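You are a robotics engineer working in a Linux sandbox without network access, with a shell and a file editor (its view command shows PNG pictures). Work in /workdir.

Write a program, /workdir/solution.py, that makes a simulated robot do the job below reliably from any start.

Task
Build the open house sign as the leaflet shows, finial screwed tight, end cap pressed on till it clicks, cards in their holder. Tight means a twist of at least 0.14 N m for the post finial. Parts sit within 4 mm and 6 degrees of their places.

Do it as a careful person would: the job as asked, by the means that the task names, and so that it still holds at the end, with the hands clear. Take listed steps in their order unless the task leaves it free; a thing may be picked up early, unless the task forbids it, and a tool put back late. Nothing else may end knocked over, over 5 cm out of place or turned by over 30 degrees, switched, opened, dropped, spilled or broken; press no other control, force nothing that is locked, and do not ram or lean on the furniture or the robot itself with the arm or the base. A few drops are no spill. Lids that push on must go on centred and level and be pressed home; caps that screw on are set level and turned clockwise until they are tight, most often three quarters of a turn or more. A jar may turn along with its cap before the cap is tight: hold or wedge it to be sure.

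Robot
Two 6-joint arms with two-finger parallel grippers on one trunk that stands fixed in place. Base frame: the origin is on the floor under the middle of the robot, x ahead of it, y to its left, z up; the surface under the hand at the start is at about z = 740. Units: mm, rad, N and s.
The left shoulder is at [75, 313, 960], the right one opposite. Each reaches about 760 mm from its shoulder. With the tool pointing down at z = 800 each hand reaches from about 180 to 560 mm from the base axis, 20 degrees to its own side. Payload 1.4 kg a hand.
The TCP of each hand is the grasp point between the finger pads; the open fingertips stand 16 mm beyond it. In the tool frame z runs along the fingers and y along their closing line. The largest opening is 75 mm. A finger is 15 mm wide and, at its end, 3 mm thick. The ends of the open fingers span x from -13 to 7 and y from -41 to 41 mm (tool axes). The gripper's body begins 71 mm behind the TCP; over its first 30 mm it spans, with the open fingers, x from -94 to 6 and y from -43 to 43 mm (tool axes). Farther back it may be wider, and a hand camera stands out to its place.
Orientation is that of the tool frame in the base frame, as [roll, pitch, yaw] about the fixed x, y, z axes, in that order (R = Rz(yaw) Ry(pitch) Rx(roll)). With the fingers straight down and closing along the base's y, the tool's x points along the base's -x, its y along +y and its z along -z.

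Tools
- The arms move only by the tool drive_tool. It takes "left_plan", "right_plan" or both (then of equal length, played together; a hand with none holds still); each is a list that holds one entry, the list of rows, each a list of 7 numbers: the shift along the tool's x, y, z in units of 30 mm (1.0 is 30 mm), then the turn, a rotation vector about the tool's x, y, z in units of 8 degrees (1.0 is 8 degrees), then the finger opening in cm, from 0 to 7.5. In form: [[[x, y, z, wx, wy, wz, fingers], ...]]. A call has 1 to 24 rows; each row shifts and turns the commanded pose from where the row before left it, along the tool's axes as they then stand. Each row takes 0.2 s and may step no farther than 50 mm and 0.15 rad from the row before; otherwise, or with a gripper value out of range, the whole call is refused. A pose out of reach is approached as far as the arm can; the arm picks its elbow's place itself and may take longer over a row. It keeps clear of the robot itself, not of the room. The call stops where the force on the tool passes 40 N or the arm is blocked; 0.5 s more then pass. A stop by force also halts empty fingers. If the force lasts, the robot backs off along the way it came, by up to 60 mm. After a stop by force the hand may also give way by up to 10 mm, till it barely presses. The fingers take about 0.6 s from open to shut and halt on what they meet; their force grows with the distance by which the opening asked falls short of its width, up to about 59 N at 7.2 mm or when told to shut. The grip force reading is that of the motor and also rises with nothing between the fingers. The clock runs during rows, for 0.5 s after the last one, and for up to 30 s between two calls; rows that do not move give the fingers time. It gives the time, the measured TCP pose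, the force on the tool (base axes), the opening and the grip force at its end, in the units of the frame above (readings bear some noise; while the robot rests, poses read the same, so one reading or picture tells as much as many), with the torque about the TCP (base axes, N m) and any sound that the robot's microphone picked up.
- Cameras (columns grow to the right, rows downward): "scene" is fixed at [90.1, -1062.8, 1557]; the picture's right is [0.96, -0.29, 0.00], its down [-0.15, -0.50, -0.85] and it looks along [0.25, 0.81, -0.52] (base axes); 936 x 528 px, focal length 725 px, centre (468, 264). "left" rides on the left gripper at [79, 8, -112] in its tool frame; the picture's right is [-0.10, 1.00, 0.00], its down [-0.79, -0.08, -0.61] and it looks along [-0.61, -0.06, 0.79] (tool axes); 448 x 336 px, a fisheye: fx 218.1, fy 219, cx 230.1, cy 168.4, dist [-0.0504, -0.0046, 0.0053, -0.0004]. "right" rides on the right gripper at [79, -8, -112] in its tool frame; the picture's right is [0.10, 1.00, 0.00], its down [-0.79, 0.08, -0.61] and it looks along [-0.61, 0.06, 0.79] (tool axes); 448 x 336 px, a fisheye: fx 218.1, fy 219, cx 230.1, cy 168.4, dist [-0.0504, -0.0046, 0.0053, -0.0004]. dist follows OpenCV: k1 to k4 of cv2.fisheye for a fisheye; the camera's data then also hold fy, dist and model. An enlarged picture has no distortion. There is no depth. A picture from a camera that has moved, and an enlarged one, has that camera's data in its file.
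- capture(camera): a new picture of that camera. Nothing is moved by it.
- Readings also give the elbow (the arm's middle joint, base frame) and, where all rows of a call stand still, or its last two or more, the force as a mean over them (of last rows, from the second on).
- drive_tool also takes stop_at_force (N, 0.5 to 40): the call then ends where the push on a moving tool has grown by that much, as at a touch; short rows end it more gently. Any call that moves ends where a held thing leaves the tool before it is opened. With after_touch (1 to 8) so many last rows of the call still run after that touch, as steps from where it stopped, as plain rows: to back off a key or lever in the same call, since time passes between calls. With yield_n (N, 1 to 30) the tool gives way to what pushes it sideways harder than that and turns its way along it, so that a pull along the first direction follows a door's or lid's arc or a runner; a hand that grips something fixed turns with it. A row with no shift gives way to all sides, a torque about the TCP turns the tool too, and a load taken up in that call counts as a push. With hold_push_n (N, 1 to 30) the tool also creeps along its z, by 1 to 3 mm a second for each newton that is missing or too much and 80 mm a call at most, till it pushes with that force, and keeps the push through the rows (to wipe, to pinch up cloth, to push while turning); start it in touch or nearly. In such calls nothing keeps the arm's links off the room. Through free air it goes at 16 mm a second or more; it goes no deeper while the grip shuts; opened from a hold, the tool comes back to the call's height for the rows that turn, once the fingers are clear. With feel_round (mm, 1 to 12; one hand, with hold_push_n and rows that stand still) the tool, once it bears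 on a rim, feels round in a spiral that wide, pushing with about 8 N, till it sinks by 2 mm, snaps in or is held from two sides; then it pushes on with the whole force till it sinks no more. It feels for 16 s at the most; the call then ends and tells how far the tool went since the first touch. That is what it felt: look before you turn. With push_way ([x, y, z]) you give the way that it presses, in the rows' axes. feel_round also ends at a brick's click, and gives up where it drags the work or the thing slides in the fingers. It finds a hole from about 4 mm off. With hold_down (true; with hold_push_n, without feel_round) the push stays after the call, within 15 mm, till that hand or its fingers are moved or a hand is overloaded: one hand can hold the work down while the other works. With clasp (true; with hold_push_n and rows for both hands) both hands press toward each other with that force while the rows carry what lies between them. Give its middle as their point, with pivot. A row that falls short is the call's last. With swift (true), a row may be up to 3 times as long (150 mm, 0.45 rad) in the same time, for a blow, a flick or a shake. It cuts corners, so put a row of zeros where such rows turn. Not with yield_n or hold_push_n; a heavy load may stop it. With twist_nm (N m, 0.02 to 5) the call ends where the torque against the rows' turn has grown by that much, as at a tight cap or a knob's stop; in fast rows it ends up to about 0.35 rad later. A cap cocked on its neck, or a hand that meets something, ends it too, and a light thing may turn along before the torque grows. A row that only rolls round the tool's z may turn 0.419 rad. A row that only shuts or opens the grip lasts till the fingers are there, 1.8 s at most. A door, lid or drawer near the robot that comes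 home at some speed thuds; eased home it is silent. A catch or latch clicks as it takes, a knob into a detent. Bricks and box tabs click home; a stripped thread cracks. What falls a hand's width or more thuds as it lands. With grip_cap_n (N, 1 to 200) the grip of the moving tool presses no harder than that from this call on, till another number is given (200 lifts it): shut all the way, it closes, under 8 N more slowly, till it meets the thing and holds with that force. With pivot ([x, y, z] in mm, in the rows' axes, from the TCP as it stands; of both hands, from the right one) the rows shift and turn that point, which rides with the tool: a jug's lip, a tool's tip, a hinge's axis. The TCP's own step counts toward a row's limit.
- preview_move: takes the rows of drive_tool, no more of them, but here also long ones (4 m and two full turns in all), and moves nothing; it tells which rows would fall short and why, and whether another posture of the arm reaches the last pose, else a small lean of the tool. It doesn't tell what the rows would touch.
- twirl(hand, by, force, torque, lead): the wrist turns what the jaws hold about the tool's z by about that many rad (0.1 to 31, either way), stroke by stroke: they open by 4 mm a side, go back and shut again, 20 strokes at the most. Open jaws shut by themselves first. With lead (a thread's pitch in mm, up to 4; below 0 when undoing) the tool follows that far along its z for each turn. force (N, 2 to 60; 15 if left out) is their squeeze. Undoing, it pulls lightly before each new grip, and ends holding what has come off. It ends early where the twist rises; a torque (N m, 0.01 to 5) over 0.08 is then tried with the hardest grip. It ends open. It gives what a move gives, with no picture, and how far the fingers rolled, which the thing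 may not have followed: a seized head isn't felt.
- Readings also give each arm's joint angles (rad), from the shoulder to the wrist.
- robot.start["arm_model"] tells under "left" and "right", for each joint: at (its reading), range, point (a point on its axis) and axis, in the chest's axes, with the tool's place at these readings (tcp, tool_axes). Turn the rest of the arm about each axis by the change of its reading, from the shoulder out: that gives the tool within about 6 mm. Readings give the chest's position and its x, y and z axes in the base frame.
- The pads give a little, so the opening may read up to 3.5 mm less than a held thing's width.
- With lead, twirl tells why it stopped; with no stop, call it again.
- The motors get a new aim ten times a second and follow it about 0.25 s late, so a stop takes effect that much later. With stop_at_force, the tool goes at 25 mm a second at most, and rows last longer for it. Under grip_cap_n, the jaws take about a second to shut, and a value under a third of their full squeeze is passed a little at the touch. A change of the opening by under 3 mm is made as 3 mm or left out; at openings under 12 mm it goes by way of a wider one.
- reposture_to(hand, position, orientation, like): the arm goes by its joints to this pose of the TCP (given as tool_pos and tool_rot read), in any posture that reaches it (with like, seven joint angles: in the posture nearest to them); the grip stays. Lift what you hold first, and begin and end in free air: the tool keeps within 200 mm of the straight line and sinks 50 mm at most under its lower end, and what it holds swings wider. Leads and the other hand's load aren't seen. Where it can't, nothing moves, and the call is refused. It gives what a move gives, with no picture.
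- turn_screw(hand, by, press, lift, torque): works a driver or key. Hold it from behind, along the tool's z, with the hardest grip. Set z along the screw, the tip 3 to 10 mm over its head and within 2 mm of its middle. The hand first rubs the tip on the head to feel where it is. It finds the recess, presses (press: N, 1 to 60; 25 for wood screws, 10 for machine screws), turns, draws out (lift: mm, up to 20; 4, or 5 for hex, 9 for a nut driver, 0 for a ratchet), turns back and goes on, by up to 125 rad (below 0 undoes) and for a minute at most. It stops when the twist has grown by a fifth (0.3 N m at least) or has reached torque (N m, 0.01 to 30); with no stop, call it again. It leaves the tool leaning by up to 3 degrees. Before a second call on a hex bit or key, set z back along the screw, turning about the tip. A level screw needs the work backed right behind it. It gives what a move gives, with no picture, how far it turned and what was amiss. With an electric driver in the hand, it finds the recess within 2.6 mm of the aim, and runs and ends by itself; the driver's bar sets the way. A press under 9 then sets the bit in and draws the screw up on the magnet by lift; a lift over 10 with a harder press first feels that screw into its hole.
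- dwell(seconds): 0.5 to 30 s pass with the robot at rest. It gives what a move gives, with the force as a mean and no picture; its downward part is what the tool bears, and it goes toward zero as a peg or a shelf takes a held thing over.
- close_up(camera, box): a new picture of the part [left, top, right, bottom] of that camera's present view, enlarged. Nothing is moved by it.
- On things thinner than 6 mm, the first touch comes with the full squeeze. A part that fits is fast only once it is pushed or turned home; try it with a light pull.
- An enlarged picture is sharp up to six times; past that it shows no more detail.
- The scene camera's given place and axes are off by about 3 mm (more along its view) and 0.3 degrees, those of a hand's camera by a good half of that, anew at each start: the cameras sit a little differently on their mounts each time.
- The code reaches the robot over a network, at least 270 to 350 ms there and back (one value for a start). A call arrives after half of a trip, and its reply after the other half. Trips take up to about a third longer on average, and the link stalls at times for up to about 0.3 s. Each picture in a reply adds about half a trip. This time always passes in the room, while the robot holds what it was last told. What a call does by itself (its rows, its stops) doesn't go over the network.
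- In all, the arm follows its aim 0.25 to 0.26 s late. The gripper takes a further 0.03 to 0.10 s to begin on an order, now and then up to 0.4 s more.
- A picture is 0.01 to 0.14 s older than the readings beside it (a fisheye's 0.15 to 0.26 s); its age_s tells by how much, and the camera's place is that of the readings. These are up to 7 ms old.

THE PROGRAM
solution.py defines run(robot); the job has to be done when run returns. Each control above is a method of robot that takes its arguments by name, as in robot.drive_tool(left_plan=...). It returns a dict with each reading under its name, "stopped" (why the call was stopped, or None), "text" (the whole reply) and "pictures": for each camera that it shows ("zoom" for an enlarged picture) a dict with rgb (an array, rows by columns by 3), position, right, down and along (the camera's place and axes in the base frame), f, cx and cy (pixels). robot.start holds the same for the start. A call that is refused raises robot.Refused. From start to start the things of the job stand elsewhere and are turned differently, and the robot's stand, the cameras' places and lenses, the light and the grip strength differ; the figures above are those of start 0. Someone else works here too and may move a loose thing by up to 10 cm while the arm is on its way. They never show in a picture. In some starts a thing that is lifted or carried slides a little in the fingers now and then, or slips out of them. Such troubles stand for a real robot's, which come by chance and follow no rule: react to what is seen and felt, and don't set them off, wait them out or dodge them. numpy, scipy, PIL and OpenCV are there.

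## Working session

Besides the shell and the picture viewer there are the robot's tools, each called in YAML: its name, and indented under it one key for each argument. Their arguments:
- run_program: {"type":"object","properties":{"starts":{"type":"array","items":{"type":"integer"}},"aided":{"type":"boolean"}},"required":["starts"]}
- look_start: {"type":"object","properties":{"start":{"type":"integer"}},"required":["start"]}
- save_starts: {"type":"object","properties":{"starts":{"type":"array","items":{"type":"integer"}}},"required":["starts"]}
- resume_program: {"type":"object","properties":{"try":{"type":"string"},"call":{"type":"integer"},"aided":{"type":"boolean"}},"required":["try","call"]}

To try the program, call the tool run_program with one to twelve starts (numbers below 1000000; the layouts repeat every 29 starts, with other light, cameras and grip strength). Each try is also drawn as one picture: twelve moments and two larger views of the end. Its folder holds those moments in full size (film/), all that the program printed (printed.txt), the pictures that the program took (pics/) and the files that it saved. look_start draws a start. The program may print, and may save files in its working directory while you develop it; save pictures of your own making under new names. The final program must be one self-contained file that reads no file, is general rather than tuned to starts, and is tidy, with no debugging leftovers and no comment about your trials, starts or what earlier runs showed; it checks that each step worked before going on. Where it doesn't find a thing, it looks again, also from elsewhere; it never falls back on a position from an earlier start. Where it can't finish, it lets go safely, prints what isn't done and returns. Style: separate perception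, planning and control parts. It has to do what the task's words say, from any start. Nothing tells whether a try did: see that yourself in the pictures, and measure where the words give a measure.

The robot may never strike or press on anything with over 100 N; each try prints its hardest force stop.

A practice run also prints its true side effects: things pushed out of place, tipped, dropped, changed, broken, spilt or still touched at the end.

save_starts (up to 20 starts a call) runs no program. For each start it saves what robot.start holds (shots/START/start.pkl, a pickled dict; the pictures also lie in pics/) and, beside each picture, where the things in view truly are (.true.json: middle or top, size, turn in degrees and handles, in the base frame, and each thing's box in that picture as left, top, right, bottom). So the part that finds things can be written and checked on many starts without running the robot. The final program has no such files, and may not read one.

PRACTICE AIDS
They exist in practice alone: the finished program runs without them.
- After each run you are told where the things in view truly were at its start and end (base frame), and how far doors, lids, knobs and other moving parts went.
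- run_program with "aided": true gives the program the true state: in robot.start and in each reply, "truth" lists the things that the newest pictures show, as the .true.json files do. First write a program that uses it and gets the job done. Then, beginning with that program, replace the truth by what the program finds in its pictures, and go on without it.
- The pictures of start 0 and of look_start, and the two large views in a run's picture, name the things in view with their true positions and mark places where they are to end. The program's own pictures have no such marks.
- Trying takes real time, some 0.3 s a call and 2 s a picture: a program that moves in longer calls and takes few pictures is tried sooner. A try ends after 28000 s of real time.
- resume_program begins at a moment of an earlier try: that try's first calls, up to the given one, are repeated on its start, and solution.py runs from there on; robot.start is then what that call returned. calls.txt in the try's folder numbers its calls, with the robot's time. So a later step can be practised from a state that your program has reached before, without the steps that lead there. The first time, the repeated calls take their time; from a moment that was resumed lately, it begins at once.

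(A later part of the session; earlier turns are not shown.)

```bash
cd /workdir && wc -l src/*.py && cat src/38_eyes.py
```

```text
   133 src/00_head.py
   206 src/10_shape.py
   146 src/15_parts.py
   161 src/20_kin.py
   217 src/30_view.py
   230 src/35_belief.py
    79 src/37_find.py
   168 src/38_eyes.py
    78 src/50_space.py
   109 src/52_path.py
   480 src/55_grasp.py
   256 src/60_hands.py
   753 src/70_job.py
  3016 total
# ======================================================================================
# Perception: taking pictures and following parts in them
# ======================================================================================

class Eyes:
    WELL_SEEN, RECOGNISED, SEEN = 0.55, 0.46, 0.36  # merits of a sighting

    def __init__(self, robot, belief):
        self.robot, self.belief = robot, belief
        self.lenses = {camera: Picture(robot.start["pictures"][camera]) for camera in (*SIDES, "scene")}
        self.tones = {camera: [lens.table_tone] for camera, lens in self.lenses.items()}

    def view_of(self, camera, picture):
        back = inv(self.belief[f"{camera} camera"])
        robot = [(shape, back @ frame) for side in SIDES for shape, frame in self.belief.bodies(side, side != camera)]
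        return View(picture, f"{camera} camera", robot)

    def overview(self, camera):
        """A whole picture that shows much of the table, from which the camera's colour cast is learnt."""
        picture = Picture(self.robot.capture(camera=camera)["pictures"][camera])
        self.tones[camera].append(picture.table_tone)
        return self.view_of(camera, picture)

    def whole(self, camera):
        data = self.robot.capture(camera=camera)["pictures"][camera]
        return self.view_of(camera, Picture(data, np.median(self.tones[camera], 0)))

    def close(self, camera, centre, radius):
        """A list with an enlarged view of a ball in the room; it is empty if the camera looks elsewhere."""
        lens, seen = self.lenses[camera], apply(inv(self.belief[f"{camera} camera"]), centre)
        if seen[2] < 20 or not lens.shows(lens.project(seen)):
            return []
        widest = (lens.size if lens.bulge is None else lens.size[[1, 1]]) / 2 - 0.01
        half = widest * np.clip(radius / norm(seen) * lens.focal[1] / widest[1], 1 / 6, 0.7)
        middle = np.clip(lens.project(seen), half + 0.005, lens.size - half - 0.005)
        data = self.robot.close_up(camera=camera, box=np.r_[middle - half, middle + half].tolist())["pictures"]["zoom"]
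        return [self.view_of(camera, Picture(data, np.median(self.tones[camera], 0)))]

    def in_sight(self, camera, spots, *left_out):
        """The share of spots that nothing hides from a camera."""
        view = self.view_of(camera, self.lenses[camera])
        seen = apply(inv(self.belief[view.camera]), spots)
        free = cast(view.things(self.belief, self.belief.poses(), *left_out), unit(seen))[0] > norm(seen)
        return np.mean(free & view.picture.shows(view.picture.project(seen)) & (seen[:, 2] > 0))

    def best_fit(self, views, names, doubts):
        """Fits parts to views, allowing the first of them ever more of a move."""
        best = None
        for doubt in doubts:
            trial = self.belief.corrected()
            trial.loosen(names[0], doubt)
            sighting = fit(trial, views, names)
            if best is None or sighting.merit > best.merit + 0.04 + 6 / max(sighting.expected, 1):
                best = sighting
            if best.merit > self.WELL_SEEN or not best.merit:
                break
        trace_fit(self.belief, best, views, names)
        return best

    def recalibrated(self, sighting, views, names):
        """A sighting, or a better one in which the flaws of an arm whose camera disagrees are found anew."""
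        for side in SIDES:
            if sighting.found < 0.62 and sighting.expected > 150 and any(view.camera == f"{side} camera" for view in views):
                trial = sighting.belief.corrected()
                trial.doubt_arm(side, 0.6)
                other = fit(trial, views, names)
                likely = alike(other.belief[side], sighting.belief[side], 10, 6)
                if likely and other.expected > 150 and other.found > max(sighting.found + 0.04, 0.42):
                    trace("RECAL", side, sighting.expected, sighting.found, other.found, difference(other.belief[side], sighting.belief[side]) / (1, 1, 1, DEG, DEG, DEG))
                    sighting = other
        return sighting

    def follow(self, views, names, doubts):
        """Corrects the belief by a sighting of parts. False if they aren't where they were, None if they are hidden."""
        best = self.best_fit(views, names, doubts)
        if best.merit > self.SEEN:
            self.belief.adopt(best.belief)
        return bool(best.merit > self.SEEN) if best.merit else None

    def close_ups(self, name, at, count=2):
        """Enlarged views of a part at a pose, from the cameras that see it best."""
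        shape, skin = PARTS[name].shape, apply(at, part_skin(name))
        middle = apply(at, shape.middle)
        merits = {camera: self.in_sight(camera, skin, name) - norm(self.belief[f"{camera} camera"][:3, 3] - middle) / 5000
                  for camera in self.lenses}
        return [view for camera in sorted(merits, key=merits.get)[-count:] if merits[camera] > 0.1
                for view in self.close(camera, middle, shape.radius + 25)]

    def try_guess(self, name, guess, views, raised):
        """The best sighting of a part near a guessed pose, which may be the wrong way round."""
        def sighting_near(at, angle):
            trial, at = self.belief.corrected(), turned(at, angle * Z, apply(at, part.shape.middle))
            trial.put(name, at, on_table(at, 3 + part.shape.radius / 25, min(400 / part.shape.radius, 12), tilt, part.shape.middle))
            for other, slot in RACK_SLOTS.items() if name == "rack" else ():
                if other not in self.belief.slots:
                    trial.put(other, slot, spread((1, 0.5, 0.2), (2, 0.2, 0.5)), name)
            return fit(trial, views, [name])

        part, on_axis = PARTS[name], abs(guess[2, 2]) > 0.99
        views = views if name == "leaflet" else self.close_ups(name, guess)
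        count = 1 if on_axis and (part.symmetry > 1 or part.footing) else 8 if part.round else 2
        tilt = 14 if raised else 2 if part.footing or (part.round and not on_axis) else 0.02 if name == "base" else 0.2
        best = max((sighting_near(guess, 2 * np.pi * k / count) for k in range(count)), key=lambda each: each.merit)
        if count == 2 and 0.25 < best.merit < 0.68:
            best = max(best, sighting_near(best.belief[name], np.pi), key=lambda each: each.merit)
        if name in MARKS and best.merit > self.SEEN:
            best = self.right_way_round(name, best.belief, views)
        trace_fit(best.belief, best, views, [name])
        return best

    def right_way_round(self, name, belief, views):
        """The best sighting among poses with the same outline. A part that is new hasn't been turned over."""
        options, at = [], belief[name]
        for twin in twins_of(name):
            if name in self.belief.slots or (at @ twin)[2, :3] @ at[2, :3] > 0.9:
                trial = belief.corrected()
                trial.put(name, at @ twin, on_table(at @ twin, 1.5, 0.7, 1, PARTS[name].shape.middle))
                sighting = fit(trial, views, [name])
                bonus = 0.15 * mark_evidence(sighting.belief, views, name) + 0.04 * alike(twin, pose(), 1, 1)
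                options.append((sighting.found + bonus, sighting))
        trace("twins", name, [f"{100 * each.found:.0f}{100 * (score - each.found):+.0f}" for score, each in options])
        return max(options, key=lambda option: option[0])[1]

    def guesses(self, name, scan, raised):
        """The poses at which a part is to be tried: where it may have stayed, and where a scan suggests."""
        belief, part = self.belief, PARTS[name]
        rests = part.rests if name in belief.slots else part.rests[:1]
        rated = sorted((guess for rest in rests for guess in scan.guesses(name, rest, raised, 4)), key=lambda guess: -guess[0])
        guesses = [at for merit, at in rated[:6] if merit > max(0.12, 0.6 * rated[0][0])]
        if raised:
            supports = Space([(PARTS[other].shape, belief[other]) for other in ("base", "rack") if other in belief.local])
            return [at for at in guesses if supports.clearance(at[None], part_skin(name))[0] < 3]
        if name in RACK_SLOTS and "rack" in belief.local:
            guesses.insert(len(rests) - 1, belief["rack"] @ RACK_SLOTS[name])
        return guesses

    def find(self, name, overviews, missed=False, surely=False):
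        """Looks for a part where it last was, then wherever whole pictures suggest. True if it is found.

        One that is missed may also lie on the base or the rack, or lean against them.
        """
        belief, part = self.belief, PARTS[name]
        least, best = self.WELL_SEEN if surely else self.RECOGNISED if part.host else self.SEEN, Sighting(belief)
        if name in belief.local:
            best = self.best_fit(overviews + self.close_ups(name, belief[name]), [name], [on_table(belief[name], 1, 1)])
        for raised in (0, 14) if missed and part.host and name in belief.slots else (0,):
            if best.merit > (self.WELL_SEEN if missed else least):
                break
            scan = Scan(belief, overviews, {other: at for other, at in belief.poses().items() if not belief.hangs_on(other, name)})
            for count, guess in enumerate(self.guesses(name, scan, raised), 1):
                best = max(best, self.try_guess(name, guess, overviews, raised), key=lambda each: each.merit)
                if best.merit > self.WELL_SEEN and (name not in belief.slots or count >= len(part.rests)):
                    break
            trace("FIND", name, raised, best.merit, name in best.belief.local and off_truth(name, best.belief[name]))
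        if best.merit > least:
            belief.adopt(best.belief)
            for other in RACK_SLOTS:
                if belief.hangs_on(other, "rack"):
                    belief.hang(other, None)
        return best.merit > least


def on_table(frame, mm, degrees, tilt=0.0, pivot=(0, 0, 0)):
    """The doubt of a pose that may slide on the table and turn about one of its points."""
    lever = adjoint(pose(pivot))
    return lever @ in_own_axes(frame, spread((mm, mm, tilt / 3), (tilt, tilt, degrees))) @ lever.T
```

```bash
cd /workdir && cat src/35_belief.py
```

```text
# ======================================================================================
# Perception: what is known of where things are
# ======================================================================================

class Belief:
    """A tree of frames with one covariance of all their errors, each a twist in the frame's own axes."""

    def __init__(self):
        self.local, self.parent, self.slots = {}, {}, {}
        self.covariance = np.zeros((0, 0))

    def enter(self, name, covariance):
        """Gives a name errors that are independent of all others."""
        if name not in self.slots:
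            self.slots[name] = slice(len(self.covariance), len(self.covariance) + len(covariance))
            self.covariance = np.pad(self.covariance, (0, len(covariance)))
        slot = self.slots[name]
        self.covariance[slot, :] = self.covariance[:, slot] = 0
        self.loosen(name, covariance)

    def loosen(self, name, covariance):
        self.covariance[self.slots[name], self.slots[name]] += covariance

    def fade(self, name, kept, covariance):
        """Keeps a share of a frame's errors and renews the rest, so that its doubt tends toward a covariance."""
        self.covariance[self.slots[name], :] *= kept
        self.covariance[:, self.slots[name]] *= kept
        self.loosen(name, (1 - kept ** 2) * covariance)

    def put(self, name, frame, covariance, parent=None):
        self.local[name], self.parent[name] = frame, parent
        self.enter(name, covariance)

    def forget(self, name):
        for each in [each for each in self.local if self.hangs_on(each, name)]:
            del self.local[each], self.parent[each]

    def locate(self, name):
        """A frame's pose in the room, and its twist for each error."""
        if name is None:
            return pose(), np.zeros((6, len(self.covariance)))
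        above, twist = self.locate(self.parent[name])
        twist = adjoint(inv(self.local[name])) @ twist
        twist[:, self.slots[name]] += np.eye(6)
        return above @ self.local[name], twist

    def __getitem__(self, name):
        return self.locate(name)[0]

    def relative(self, name, to):
        (frame, twist), (origin, origin_twist) = self.locate(name), self.locate(to)
        return inv(origin) @ frame, twist - adjoint(inv(frame) @ origin) @ origin_twist

    def hangs_on(self, name, root):
        return name == root or (name in self.parent and self.hangs_on(self.parent[name], root))

    def hang(self, name, parent):
        """From now on the frame moves with another parent."""
        frame, twist = self.relative(name, parent)
        change = np.eye(len(self.covariance))
        change[self.slots[name]] = twist
        self.local[name], self.parent[name], self.covariance = frame, parent, change @ self.covariance @ change.T

    def reframe(self, name, like):
        """Describes a symmetric part by that one of its equal poses which is most like a given pose."""
        wanted = inv(self[name]) @ like
        turn = max(PARTS[name].turns, key=lambda each: (each * wanted).sum())
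        change = np.eye(len(self.covariance))
        change[self.slots[name], self.slots[name]] = adjoint(inv(turn))
        self.local[name], self.covariance = self.local[name] @ turn, change @ self.covariance @ change.T

    def poses(self):
        return {name: self[name] for name in self.local if name in PARTS}

    def corrected(self, errors=None):
        """A copy with errors put right."""
        out = copy.deepcopy(self)
        if errors is not None:
            out.correct(errors)
        return out

    def correct(self, errors):
        for name in self.local:
            self.local[name] = self.local[name] @ screw(errors[self.slots[name]])

    def adopt(self, other):
        self.__dict__.update(other.__dict__)


class RobotBelief(Belief):
    """A belief that also holds the hands, whose poses follow from the joints, and the cameras."""

    FLAWS = np.r_[np.array([0, 0.4, 0, 0, 0, 0]) * DEG, 0, 0, -1.6, np.array([0, -1, 0, 0.04, 0.04, 0.45, 0.95]) * DEG]
    FLAW_DOUBTS = np.r_[np.array([0.8, 0.8, 0.6, 2.2, 2, 5]) * DEG, 7, 6, 2.5,
                        np.array([0.2, 0.5, 0.1, 0.03, 0.03, 0.25, 0.4]) * DEG]
    HAND_DOUBT = spread(0.8, 0.18)

    def __init__(self, start):
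        super().__init__()
        self.arms = {side: Kinematics(side, start) for side in SIDES}
        self.q, self.gap, self.wrists = {}, {}, {}
        self.put("scene camera", camera_pose(start["pictures"]["scene"]), spread((3, 3, 6), 0.3))
        for side, arm in self.arms.items():
            self.q[side] = arm.angles(start[f"{side}_joint angles"])
            mount = inv(arm.tool(self.q[side])) @ camera_pose(start["pictures"][side])
            arm.flaws = self.FLAWS.copy()
            self.enter(f"{side} arm", np.diag(self.FLAW_DOUBTS ** 2))
            self.put(side, pose(), self.HAND_DOUBT, f"{side} arm")
            self.put(f"{side} camera", mount, spread(1.5, 0.2), side)
        self.read(start)

    def read(self, reply):
        """Takes in new readings. What the arm's model leaves unexplained changes as the arm moves."""
        for side, arm in self.arms.items():
            q = arm.angles(reply[f"{side}_joint angles"])
            moved = np.abs(q - self.q[side]).max()
            if moved > 0:
                kept = 0.85 * np.exp(-moved / 0.3)
                self.doubt_arm(side, 0.04 * np.sqrt(min(moved, 1)))
                self.fade(side, kept, self.HAND_DOUBT)
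                self.local[side] = screw(kept * unscrew(self.local[side]))
            self.q[side], self.gap[side] = q, reply[f"{side}_finger_gap"]
        self.follow_joints()

    def doubt_arm(self, side, share):
        self.fade(f"{side} arm", np.sqrt(1 - share ** 2), np.diag(self.FLAW_DOUBTS ** 2))

    def follow_joints(self):
        for side, arm in self.arms.items():
            tool = arm.tool(self.q[side])
            joints = np.kron(np.eye(2), tool[:3, :3].T) @ arm.jacobian(self.q[side])
            sags = (joints * arm.loads(self.q[side]))[:, 1:5]
            self.wrists[f"{side} arm"] = tool, np.hstack([joints, adjoint(inv(tool) @ arm.foot()), sags])

    def locate(self, name):
        if name not in self.wrists:
            return super().locate(name)
        twist = np.zeros((6, len(self.covariance)))
        tool, twist[:, self.slots[name]] = self.wrists[name]
        return tool, twist

    def correct(self, errors):
        super().correct(errors)
        for side, arm in self.arms.items():
            arm.flaws = arm.flaws + errors[self.slots[f"{side} arm"]]
        self.follow_joints()

    def bodies(self, side, boom=True):
        return self.arms[side].bodies(self.q[side], self.gap[side], boom)

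    def load(self, side):
        """The part in a hand and its pose there."""
        return next(((name, self.local[name]) for name in PARTS if self.parent.get(name) == side), None)


@dataclass
class View:
    """A picture, the name of its camera's frame, and the robot's bodies as placed in that frame."""

    picture: Picture
    camera: str
    robot: list

    def things(self, belief, poses, *left_out):
        back = inv(belief[self.camera])
        return self.robot + [(shape, back @ frame) for shape, frame in surroundings(poses, *left_out)]


@dataclass
class Sighting:
    """A belief fitted to pictures."""

    belief: Belief
    expected: float = 0.0  # how many edge points were to be seen
    found: float = 0.0     # the share of them that was found
    weakest: float = 0.0   # the least such share among the edges that fix any one motion of the first part

    @property
    def merit(self):
        return min(self.found, 0.2 + self.weakest) * (self.expected >= 15)


def surroundings(poses, *left_out):
    return [TABLE, STAND] + [(PARTS[name].shape, frame) for name, frame in poses.items() if name not in left_out]


def mark_evidence(belief, views, name):
    """From -1 to 1: whether a part's print and openings show where they should."""
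    votes = []
    for view, (low, high) in itertools.product(views, MARKS[name]):
        frame = belief.relative(name, view.camera)[0]
        grid = apply(frame, np.stack(np.meshgrid(*(np.arange(a, b + 1, 2.5) for a, b in zip(low, high))), -1).squeeze())
        pixels, spots = view.picture.project(grid), grid.reshape(-1, 3)
        free = cast(view.things(belief, belief.poses()), unit(spots))[0] > norm(spots) - 1
        if free.all() and view.picture.shows(pixels).all() and abs(unit(spots[0]) @ frame[:3, :3] @ np.equal(low, high)) > 0.3:
            shades = tone(view.picture.colours(pixels))[..., 2]
            busy = sum(np.diff(shades, axis=axis).var() for axis in (0, 1)) / 0.09 ** 2
            votes.append((busy - 1) / (busy + 1))
    return np.mean(votes or 0)


def fit(belief, views, names, most=160):
    """Fits the edges of parts to pictures, correcting all that their places there depend on."""
    errors = np.zeros(len(belief.covariance))
    for attempt in range(3):
        now, probes, twists, owners = belief.corrected(errors), [], [], []
        poses = now.poses()
        for view, name in itertools.product(views, names):
            frame, twist = now.relative(name, view.camera)
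            doubt = twist @ belief.covariance @ twist.T / (30 if attempt else 1)
            each = Probes(view.picture, PARTS[name].shape, frame, view.things(now, poses, name), doubt, most)
            if each.count:
                probes, twists, owners = probes + [each], twists + [twist], owners + [name]
        if not probes:
            return Sighting(belief)
        match = Match(probes, twists)
        step = match.best_errors(belief.covariance, errors, searching=not attempt) - errors
        errors += step
        if np.abs(match.gain @ step).max() < 2:
            break
    support, after = match.pull(match.gain @ step)[0], belief.corrected(errors)
    information = (match.gain.T * support * match.weights) @ match.gain
    covariance = np.linalg.solve(np.eye(len(errors)) + belief.covariance @ information, belief.covariance)
    after.covariance = (covariance + covariance.T) / 2
    bearing = np.vstack([each.bearing * (name == names[0]) for each, name in zip(probes, owners)])
    found, expected = ((bearing.T * share * match.worth) @ bearing + prior * np.eye(6) for share, prior in ((support, 1), (1, 2)))
    weakest = np.linalg.eigvals(np.linalg.solve(expected, found)).real.min()
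    return Sighting(after, match.worth.sum(), support @ match.worth / match.worth.sum(), weakest)
```

```bash
cd /workdir && sed -n 1,400p src/70_job.py
```

```text
# ======================================================================================
# The job
# ======================================================================================

SOUGHT = ("base", "rack", "leaflet", "panel", "rider", "holder", "arm", "post", "cards", "finial", "cap", "peg")
ATTEMPTS, MOVES = 7, 8  # for one step, and for one attempt
SHIFTING = ("arm", "panel", "rider")  # the parts that a shake of the sign may move in their seats
PITCH, MOST_TURNS = 1.0, 16  # of the finial's thread
TWIST = 0.2  # N m: well over the 0.14 asked for, and well under what turns the base


class Worker:
    """Fetches parts and brings them to their seats."""

    def __init__(self, robot):
        self.belief = RobotBelief(robot.start)
        self.eyes, self.hands = Eyes(robot, self.belief), Hands(robot, self.belief)
        self.reseats, self.tight, self.upset, self.last_goal = dict.fromkeys(STEPS, 0), False, False, None
        self.trail = {side: [] for side in SIDES}  # joint angles by which a hand gets back into free air

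    # ---- how far the sign has got

    @property
    def built(self):
        return [name for name in ("base", *STEPS) if self.belief.hangs_on(name, "base")]

    def off_seat(self, name):
        """How far a part is short of its seat, how far beside its way in, and how far turned."""
        part = PARTS[name]
        at = inv(self.belief[part.host]) @ self.belief[name]
        shift = apply(at, part.shape.middle) - apply(part.seat, part.shape.middle)
        turn = swing(at[:3, 2], part.seat[:3, 2]) if part.round else rotvec((inv(part.seat) @ at @ part.turns)[:, :3, :3])
        return -shift @ part.way, norm(np.cross(shift, part.way)), np.min(norm(turn))

    def is_engaged(self, name):
        """Whether a part stands free and well on its way in."""
        if not {name, PARTS[name].host} <= {*self.belief.local} or self.belief.parent[name] in SIDES:
            return False
        short, aside, turn = self.off_seat(name)
        return abs(short) < min(0.7 * PARTS[name].travel, 45) and aside < 8 and turn < 12 * DEG

    def sits(self, name):
        """Whether a part is in its seat; at first it has to be well within the 4 mm allowed."""
        if not self.is_engaged(name):
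            return False
        if name in ("cap", "finial"):
            return name == "finial" or self.hands.clicked
        short, aside, _ = self.off_seat(name)
        return np.hypot(short, 0.7 * aside) < min(2.5 + 0.3 * self.reseats[name], 3.4)

    def is_done(self, name):
        return name in self.built and self.sits(name) and (name != "finial" or self.tight)

    # ---- getting about

    def obstacles(self, side):
        load = self.belief.load(side)
        return surroundings(self.belief.poses(), load and load[0]) + self.belief.bodies(OTHER[side])

    def go_if_free(self, side, goal):
        """Takes an arm to a posture. False, with nothing moved, if no free way is found."""
        belief, space = self.belief, Space(self.obstacles(side))
        arm, gap, load = belief.arms[side], max(belief.gap[side], self.hands.opening[side]), belief.load(side)
        if Space(belief.bodies(OTHER[side])).of_arm(arm, goal[None], gap, load)[0] < 0:
            return False
        if path := find_path(arm, space, gap, load, belief.q[side], goal):
            self.trail[side] = np.vstack([joint_line(*leg, 40) for leg in zip([belief.q[side], *path], path)])
            self.hands.go(side, path, pace=0.8 if load else 1.0)
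            self.trail[side] = path[-1:]
        return bool(path)

    def park(self, side):
        return np.abs(self.belief.q[side] - PARKED[side]).max() < 0.1 or self.go_if_free(side, PARKED[side])

    def retreat(self, side):
        trail, self.trail[side] = self.trail[side], []
        if len(trail):
            for q in trail[norm(trail - self.belief.q[side]).argmin()::-1][:3]:
                self.hands.reach(side, self.belief.arms[side].tool(q), step=6)

    def travel(self, side, goal):
        """Takes an arm to a posture; empty hands that bar the way are parked first."""
        self.last_goal = side, goal
        for idle in ((), (OTHER[side],), (side, OTHER[side])):
            for each in idle:
                if not self.belief.load(each):
                    self.park(each)
            if self.go_if_free(side, goal):
                return
        raise Trouble(f"the {side} arm finds no free way")

    def make_room(self, side, tools):
        """Parks the other arm if it is near poses that this hand is to take."""
        q = self.belief.arms[side].solve(np.array(tools))[0]
        if Space(self.belief.bodies(OTHER[side])).of_arm(self.belief.arms[side], q, WIDEST).min() < AMPLE:
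            self.travel(OTHER[side], PARKED[OTHER[side]])

    # ---- looking

    def allow_play(self, kept=0.6):
        for name in self.built[1:]:
            self.belief.fade(name, kept, PLAY[name])

    def check_sign(self, views, strict=True):
        """Corrects the belief by what views show of the sign. True if they show it."""
        self.allow_play(0.95)
        base = self.belief["base"]
        sighting = self.eyes.best_fit(views, self.built, [on_table(base, mm, mm / 3) for mm in (0.2, 5, 15)])
        sighting = self.eyes.recalibrated(sighting, views, self.built)
        if sighting.merit > Eyes.SEEN:
            self.belief.adopt(sighting.belief)
        elif strict and sighting.expected > 120 and sighting.found < 0.25:
            raise Trouble("the sign isn't where it was")
        return sighting.merit > Eyes.SEEN

    def survey(self, wanted, rounds=1):
        """Looks the table over from one pair of lookouts after another, till the wanted parts are found."""
        unsure = [name for name in SOUGHT if self.belief.parent.get(name) is None]
        for k in range(6):
            waiting = [(side, LOOKOUTS[side][order[k % 3]]) for side, order in zip(SIDES, ((0, 1, 2), (1, 0, 2)))
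                       if not self.belief.load(side)]
            for side, lookout in waiting * 2:
                self.hands.opening[side] = WIDEST
                if np.abs(self.belief.q[side] - lookout).max() > 0.1 and not self.go_if_free(side, lookout):
                    self.park(side)
            views = [self.eyes.overview(camera) for camera in ("scene", *SIDES)]
            known = "base" in self.belief.local
            if "base" in unsure and (known and self.check_sign(views, strict=False)
                                     or self.eyes.find("base", views if known or k > 1 else views[:1], surely=k < 3)):
                unsure.remove("base")
            if "base" not in unsure:
                for view in views[1:]:
                    self.check_sign([view], strict=False)
                for name in set(self.belief.poses()) - {*unsure, *self.built, "leaflet"}:
                    self.eyes.follow(views, [name], [spread(0, 0)])
                unsure = [name for name in unsure if not self.eyes.find(name, views, name in wanted)]
            trace("UNSURE", k, unsure)
            if k >= rounds - 1 and not {"base", *wanted} & {*unsure}:
                break
        return unsure

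    def check_lying(self, name, camera):
        """Corrects the pose of a loose part; if it is hidden from all cameras, it is taken to have stayed."""
        shape, at = PARTS[name].shape, self.belief[name]
        views = [self.eyes.whole(camera)] + self.eyes.close(camera, apply(at, shape.middle), min(shape.radius, 60) + 15)
        self.check_sign(views)
        doubts = [on_table(at, 0.5, 0.5), on_table(at, 6, 8, 1)]
        if (seen := self.eyes.follow(views, [name], doubts)) is None:
            seen = self.eyes.follow(self.eyes.close_ups(name, at), [name], doubts)
        if seen is False:
            raise Trouble(f"the {name} isn't where it should lie")

    def has_lost(self, name, side):
        return self.belief.gap[side] < min(width for _, _, width, _ in PARTS[name].pinches) - 3.6

    def check_held(self, name, side, views):
        if self.has_lost(name, side):
            raise Trouble(f"the {name} has slipped out of the hand")
        back = adjoint(inv(self.belief.local[name]))
        slips = [spread((0.5, 0.15, 0.5), (0.3, 1, 0.3)), spread((3, 1, 3), (1.5, 5, 1.5)),
                 spread((8, 1, 8), (3, 15, 3))]
        sighting, names = self.eyes.best_fit(views, [name], [back @ slip @ back.T for slip in slips]), [name, *self.built]
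        if sighting.merit > 0.2:
            self.belief.adopt(sighting.belief)
        if 0 < sighting.merit < Eyes.RECOGNISED:
            together = fit(self.belief, views, names)
            if (better := self.eyes.recalibrated(together, views, names)) is not together:
                self.belief.adopt(better.belief)

    def look_at_held(self, name, side):
        shape = PARTS[name].shape
        middle = apply(self.belief[name], shape.middle)
        views = [self.eyes.whole(side), *self.eyes.close(side, self.belief[side][:3, 3], shape.radius + 20)]
        for camera in ("scene", OTHER[side]):
            if self.eyes.in_sight(camera, apply(self.belief[name], part_skin(name)), name) > 0.3:
                views += self.eyes.close(camera, middle, shape.radius + 20)
        self.check_sign(views)
        self.check_held(name, side, views)

    # ---- taking

    def close_on(self, name, side, grasp):
        width = grasp.widths[0]
        gap = self.hands.grip(side, 0, 200 if name != "cards" else 25 if width < 20 else 10)
        trace("gap", gap, width)
        if not width - 4 < gap < width + 2.5:
            raise Trouble(f"the fingers shut to {gap:.0f} mm on the {name}")
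        held = self.belief.relative(name, side)[0]
        pinch = apply(held, grasp.tools[0][:3, 3])
        held = shifted(turned(held, swing(held[:3, :3] @ grasp.tools[0][:3, 1], Y), pinch), -pinch[1] * Y)
        back = adjoint(inv(held))
        self.belief.put(name, held, back @ spread(1.5, (1.5, 2, 1.5)) @ back.T, side)

    def come_up(self, name, move, look):
        """Brings the open fingers round a part; look checks where the part is."""
        side = move.side
        self.belief.reframe(name, move.part)
        on_part = inv(self.belief[name]) @ move.part @ move.grasp.tools[0]

        def tool_at(depth):
            return self.belief[name] @ on_part @ pose(depth * Z)

        roomy = Space(self.obstacles(side)).of_hand(tool_at(-APPROACH)[None], 50)[0] > 8
        self.hands.opening[side] = max(move.gap, 50 * roomy)
        self.travel(side, self.hands.joints_for(side, tool_at(-APPROACH)))
        look()
        self.hands.opening[side] = move.gap
        glide = Glide(self.hands, side, side, tool_at)
        glide.home_in(10 - APPROACH, 2.5, tries=2)
        glide.steer_to(-16)
        glide.steer_to(-6)
        look()
        glide.home_in(0, 1.0, tries=3)

    def take(self, name, move):
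        side, tool = move.side, move.part @ move.grasp.tools[0]
        self.make_room(side, [tool, tool @ pose(-APPROACH * Z)])
        self.come_up(name, move, functools.partial(self.check_lying, name, side))
        self.close_on(name, side, move.grasp)
        self.hands.reach(side, shifted(self.belief[side], LIFT * Z), step=6)
        self.trail[side] = []
        self.look_at_held(name, side)
        trace("held", unscrew(self.belief.local[name] @ move.grasp.tools[0]) / (1, 1, 1, DEG, DEG, DEG))

    def come_up_to_sign(self, name, move):
        def look():
            self.check_sign([self.eyes.whole(move.side), *self.eyes.close(move.side, self.belief[move.side][:3, 3], 80)])

        if not np.isfinite(move.cost):
            raise Trouble(f"the {name} can't be held")
        self.come_up(name, move, look)

    def hold_post(self, move):
        self.come_up_to_sign("post", move)
        self.hands.grip(move.side, 0)

    def let_go(self, side):
        self.hands.grip(side, max(self.belief.gap[side] + OPEN_TO_LEAVE + 2, 16))
        self.hands.reach(side, self.belief[side] @ pose(-APPROACH * Z), step=8)
        self.trail[side] = []

    def hand_over(self, name, side, move):
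        def look():
            middle, radius = apply(self.belief[name], PARTS[name].shape.middle), PARTS[name].shape.radius + 10
            self.check_held(name, side, [view for camera in SIDES for view in self.eyes.close(camera, middle, radius)]
                            + [self.eyes.whole(move.side)])

        tool = move.part @ inv(self.belief.local[name])
        self.make_room(side, [tool])
        self.travel(side, self.hands.joints_for(side, tool))
        self.come_up(name, replace(move, part=self.belief[name]), look)
        self.close_on(name, move.side, move.grasp)
        self.let_go(side)
        self.look_at_held(name, move.side)

    def set_down(self, name, side, move):
        def tool_at(depth):
            return shifted(move.part, -depth * Z) @ inv(self.belief.local[name])

        self.make_room(side, [tool_at(-LIFT), tool_at(0)])
        self.travel(side, self.hands.joints_for(side, tool_at(-LIFT)))
        self.look_at_held(name, side)
        glide = Glide(self.hands, side, side, tool_at)
        for depth in (-16, -9, -4):
            glide.steer_to(depth)
        glide.press_to(1, 1.5)
        glide.relax()
        lying = shifted(move.part, (self.belief[name] - move.part)[:3, 3] * (1, 1, 0))
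        self.belief.put(name, lying, on_table(lying, 2, 3, 0.5))
        self.let_go(side)
        self.check_lying(name, side)

    def lay_down(self, side):
        name = self.belief.load(side)[0]
        move = self.routes(name).any_set_down(side, self.grasp_in(side))
        if not np.isfinite(move.cost):
            raise Trouble(f"the {name} can't be laid down")
        self.set_down(name, side, move)

    def shove(self, name, move):
        side, way = move.side, unit(move.step)
        start = shifted(move.tool, -RUN_UP * way)
        self.make_room(side, [start])
        self.travel(side, self.hands.joints_for(side, shifted(start, APPROACH * Z)))
        on_part = inv(self.belief[name]) @ start
        self.check_lying(name, side)
        self.hands.grip(side, 0)
        Glide(self.hands, side, side, lambda depth: shifted(self.belief[name] @ on_part, -depth * Z)).home_in(0, 2, tries=2)
        self.hands.reach(side, shifted(self.belief[name] @ on_part, RUN_UP * way + move.step), step=4)
        self.hands.reach(side, shifted(self.belief[side], APPROACH * Z - RUN_UP * way))
        self.belief.put(name, move.part, on_table(move.part, 6, 12, 0.5))
        self.survey([name])

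    def slide_base(self, goal):
        """Draws the base to a goal by its post; each pull adds what the arm's bending left undone."""
        belief, hands = self.belief, self.hands
        move = plan_slide(belief.arms, belief.poses(), goal)
        if not np.isfinite(move.cost) or in_way_of_base(belief.poses(), goal):
            raise Trouble("the base can't be drawn closer")
        side = move.side
        self.park(OTHER[side])
        self.hold_post(move)
        start, hold = belief["base"], belief.relative(side, "base")[0]
        asked = now = start
        for share in (1, 0.7, 0.7, 0.7):
            asked, before = nudged(asked, share * difference(goal, now)), asked
            track = np.array([between(before, asked, k / 12) for k in range(1, 13)])
            hands.drive({side: hands.joints_for(side, track @ hold) + hands.droop[side]}, pace=0.12)
            now = nudged(start, difference(belief[side] @ inv(hold), start) * (1, 1, 0, 0, 0, 1))
            trace("slide", difference(goal, belief[side] @ inv(hold)) / (1, 1, 1, DEG, DEG, DEG), hands.reply[f"{side}_contact_force"])
            if alike(goal, now, 4, 1.5):
                break
        belief.put("base", now, on_table(now, 4, 2))
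        hands.relax(side)
        self.let_go(side)
        self.survey([])

    # ---- placing

    def watch(self, side, spots, tools, way):
        """Brings the other hand's camera to see spots from across this hand's line of sight."""
        belief, other, arm = self.belief, OTHER[side], self.belief.arms[side]
        if belief.load(other):
            return
        sweep = [body for q in arm.solve(np.array(tools))[0] for body in arm.bodies(q, belief.gap[side] + OPEN_TO_LEAVE)]
        own = unit(belief[f"{side} camera"][:3, 3] - spots.mean(0))
        blind = unit(own - way * (own @ way))
        options = viewpoints(belief, other, spots, self.obstacles(other), self.obstacles(other) + sweep,
                             lambda ways: -1.5 * (ways @ blind) ** 2 - (ways @ own) ** 2 + 2 * np.minimum(ways[:, 2], 0.55))
        self.hands.opening[other] = WIDEST
        any(self.go_if_free(other, q) for q in options[:4])

    def views_of(self, spot, side, radius=60):
        views = [view for camera in (side, OTHER[side]) for view in (self.eyes.whole(camera), *self.eyes.close(camera, spot, radius))]
        if self.eyes.in_sight("scene", spot + 25 * circle(8)) > 0.4:
            views += self.eyes.close("scene", spot, radius + 20)
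        return views

    def look_at_joint(self, name, glide, pressing=False):
        self.belief.loosen(glide.side, pressing * spread(1.5, 0.6))
        views = self.views_of(glide.point, glide.side)
        self.check_sign(views)
        self.check_held(name, glide.side, views)
        trace("seen", glide.depth, glide.miss(glide.depth), difference(self.belief[name], glide.pose_at(0) @ glide.askew)[3:] / DEG)

    def look_under_load(self, name, glide):
        """How deep a part is seen to be, and how far beside its way, while the arm bends under a push."""
        unbent = self.belief.local[glide.side]
        self.allow_play()
        self.look_at_joint(name, glide, pressing=True)
        self.allow_play()
        seen = glide.depth, glide.aside
        self.belief.local[glide.side] = unbent
        self.belief.loosen(glide.side, spread(0.5, 0.15))
        return seen

    def free_corners(self, name, glide):
        """The corners of a part's nose with which there is room to lead."""
        if PARTS[name].corner is None:
            return []
        belief, side, options = self.belief, glide.side, glide.corners()
        tools = np.array([glide.leaning(corner) for corner in options]) @ inv(belief.local[name])
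        costs = sweep_costs(belief.arms[side], Space(self.obstacles(side)), belief.gap[side],
                            [(glide.pose_at(depth) @ tools, 0) for depth in (-STANDOFF, 3)], slack=2.0)
        return list(itertools.compress(options, np.isfinite(costs)))

    def enter(self, name, glide, mouth):
        """Gets a part's nose into the mouth that lies at the given depth."""
        part, leads = PARTS[name], [] if mouth else self.free_corners(name, glide)
        enough, leads = mouth + part.bite, [*leads[:2], None, *leads[2:]]
        for attempt, corner in zip(range(8), itertools.cycle(leads)):
            if not mouth:
                glide.line_up(-STANDOFF, pose() if corner is None else glide.leaning(corner))
            glide.steer_to(mouth - 11)
            glide.steer_to(mouth - 8)
            self.look_at_joint(name, glide)
            glide.steer_to(mouth - 5)
            glide.home_in(mouth - 2.5, 0.6 if corner is None else 1.2)
            if corner is None:
                glide.press_to(mouth + 3, 1)
            else:
                glide.edge_in(corner, min(10, part.travel + 2))
            if glide.depth < enough + 3:
                glide.asked = glide.depth - 2
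                glide.press_to(min(glide.depth + 3, part.travel + 1), 2.5 + attempt / 5, 1 + attempt / 8)
            depth, aside = self.look_under_load(name, glide)
            if depth > enough and aside < 4.5:
                trace("ENTERED", name, attempt)
                return
            glide.back_to(mouth - STANDOFF)
        raise Trouble(f"the {name} doesn't go in")

    def push_home(self, name, glide, goal):
        """Pushes a part as deep as the goal; harder, and with a wiggle, only where it sticks.

        An aim far ahead of a stuck part cocks it, so each new push starts from a little behind it.
        """
        efforts, reached = [(2.5, 0), (3.5, 1), (4.5, 1.5), (5, 2), (6, 1.5), (6, 2.5), (7.5, 2)], glide.depth
        while efforts:
            before, reached = reached, glide.press_to(min(reached + 12, goal + 1), *efforts[0])
```

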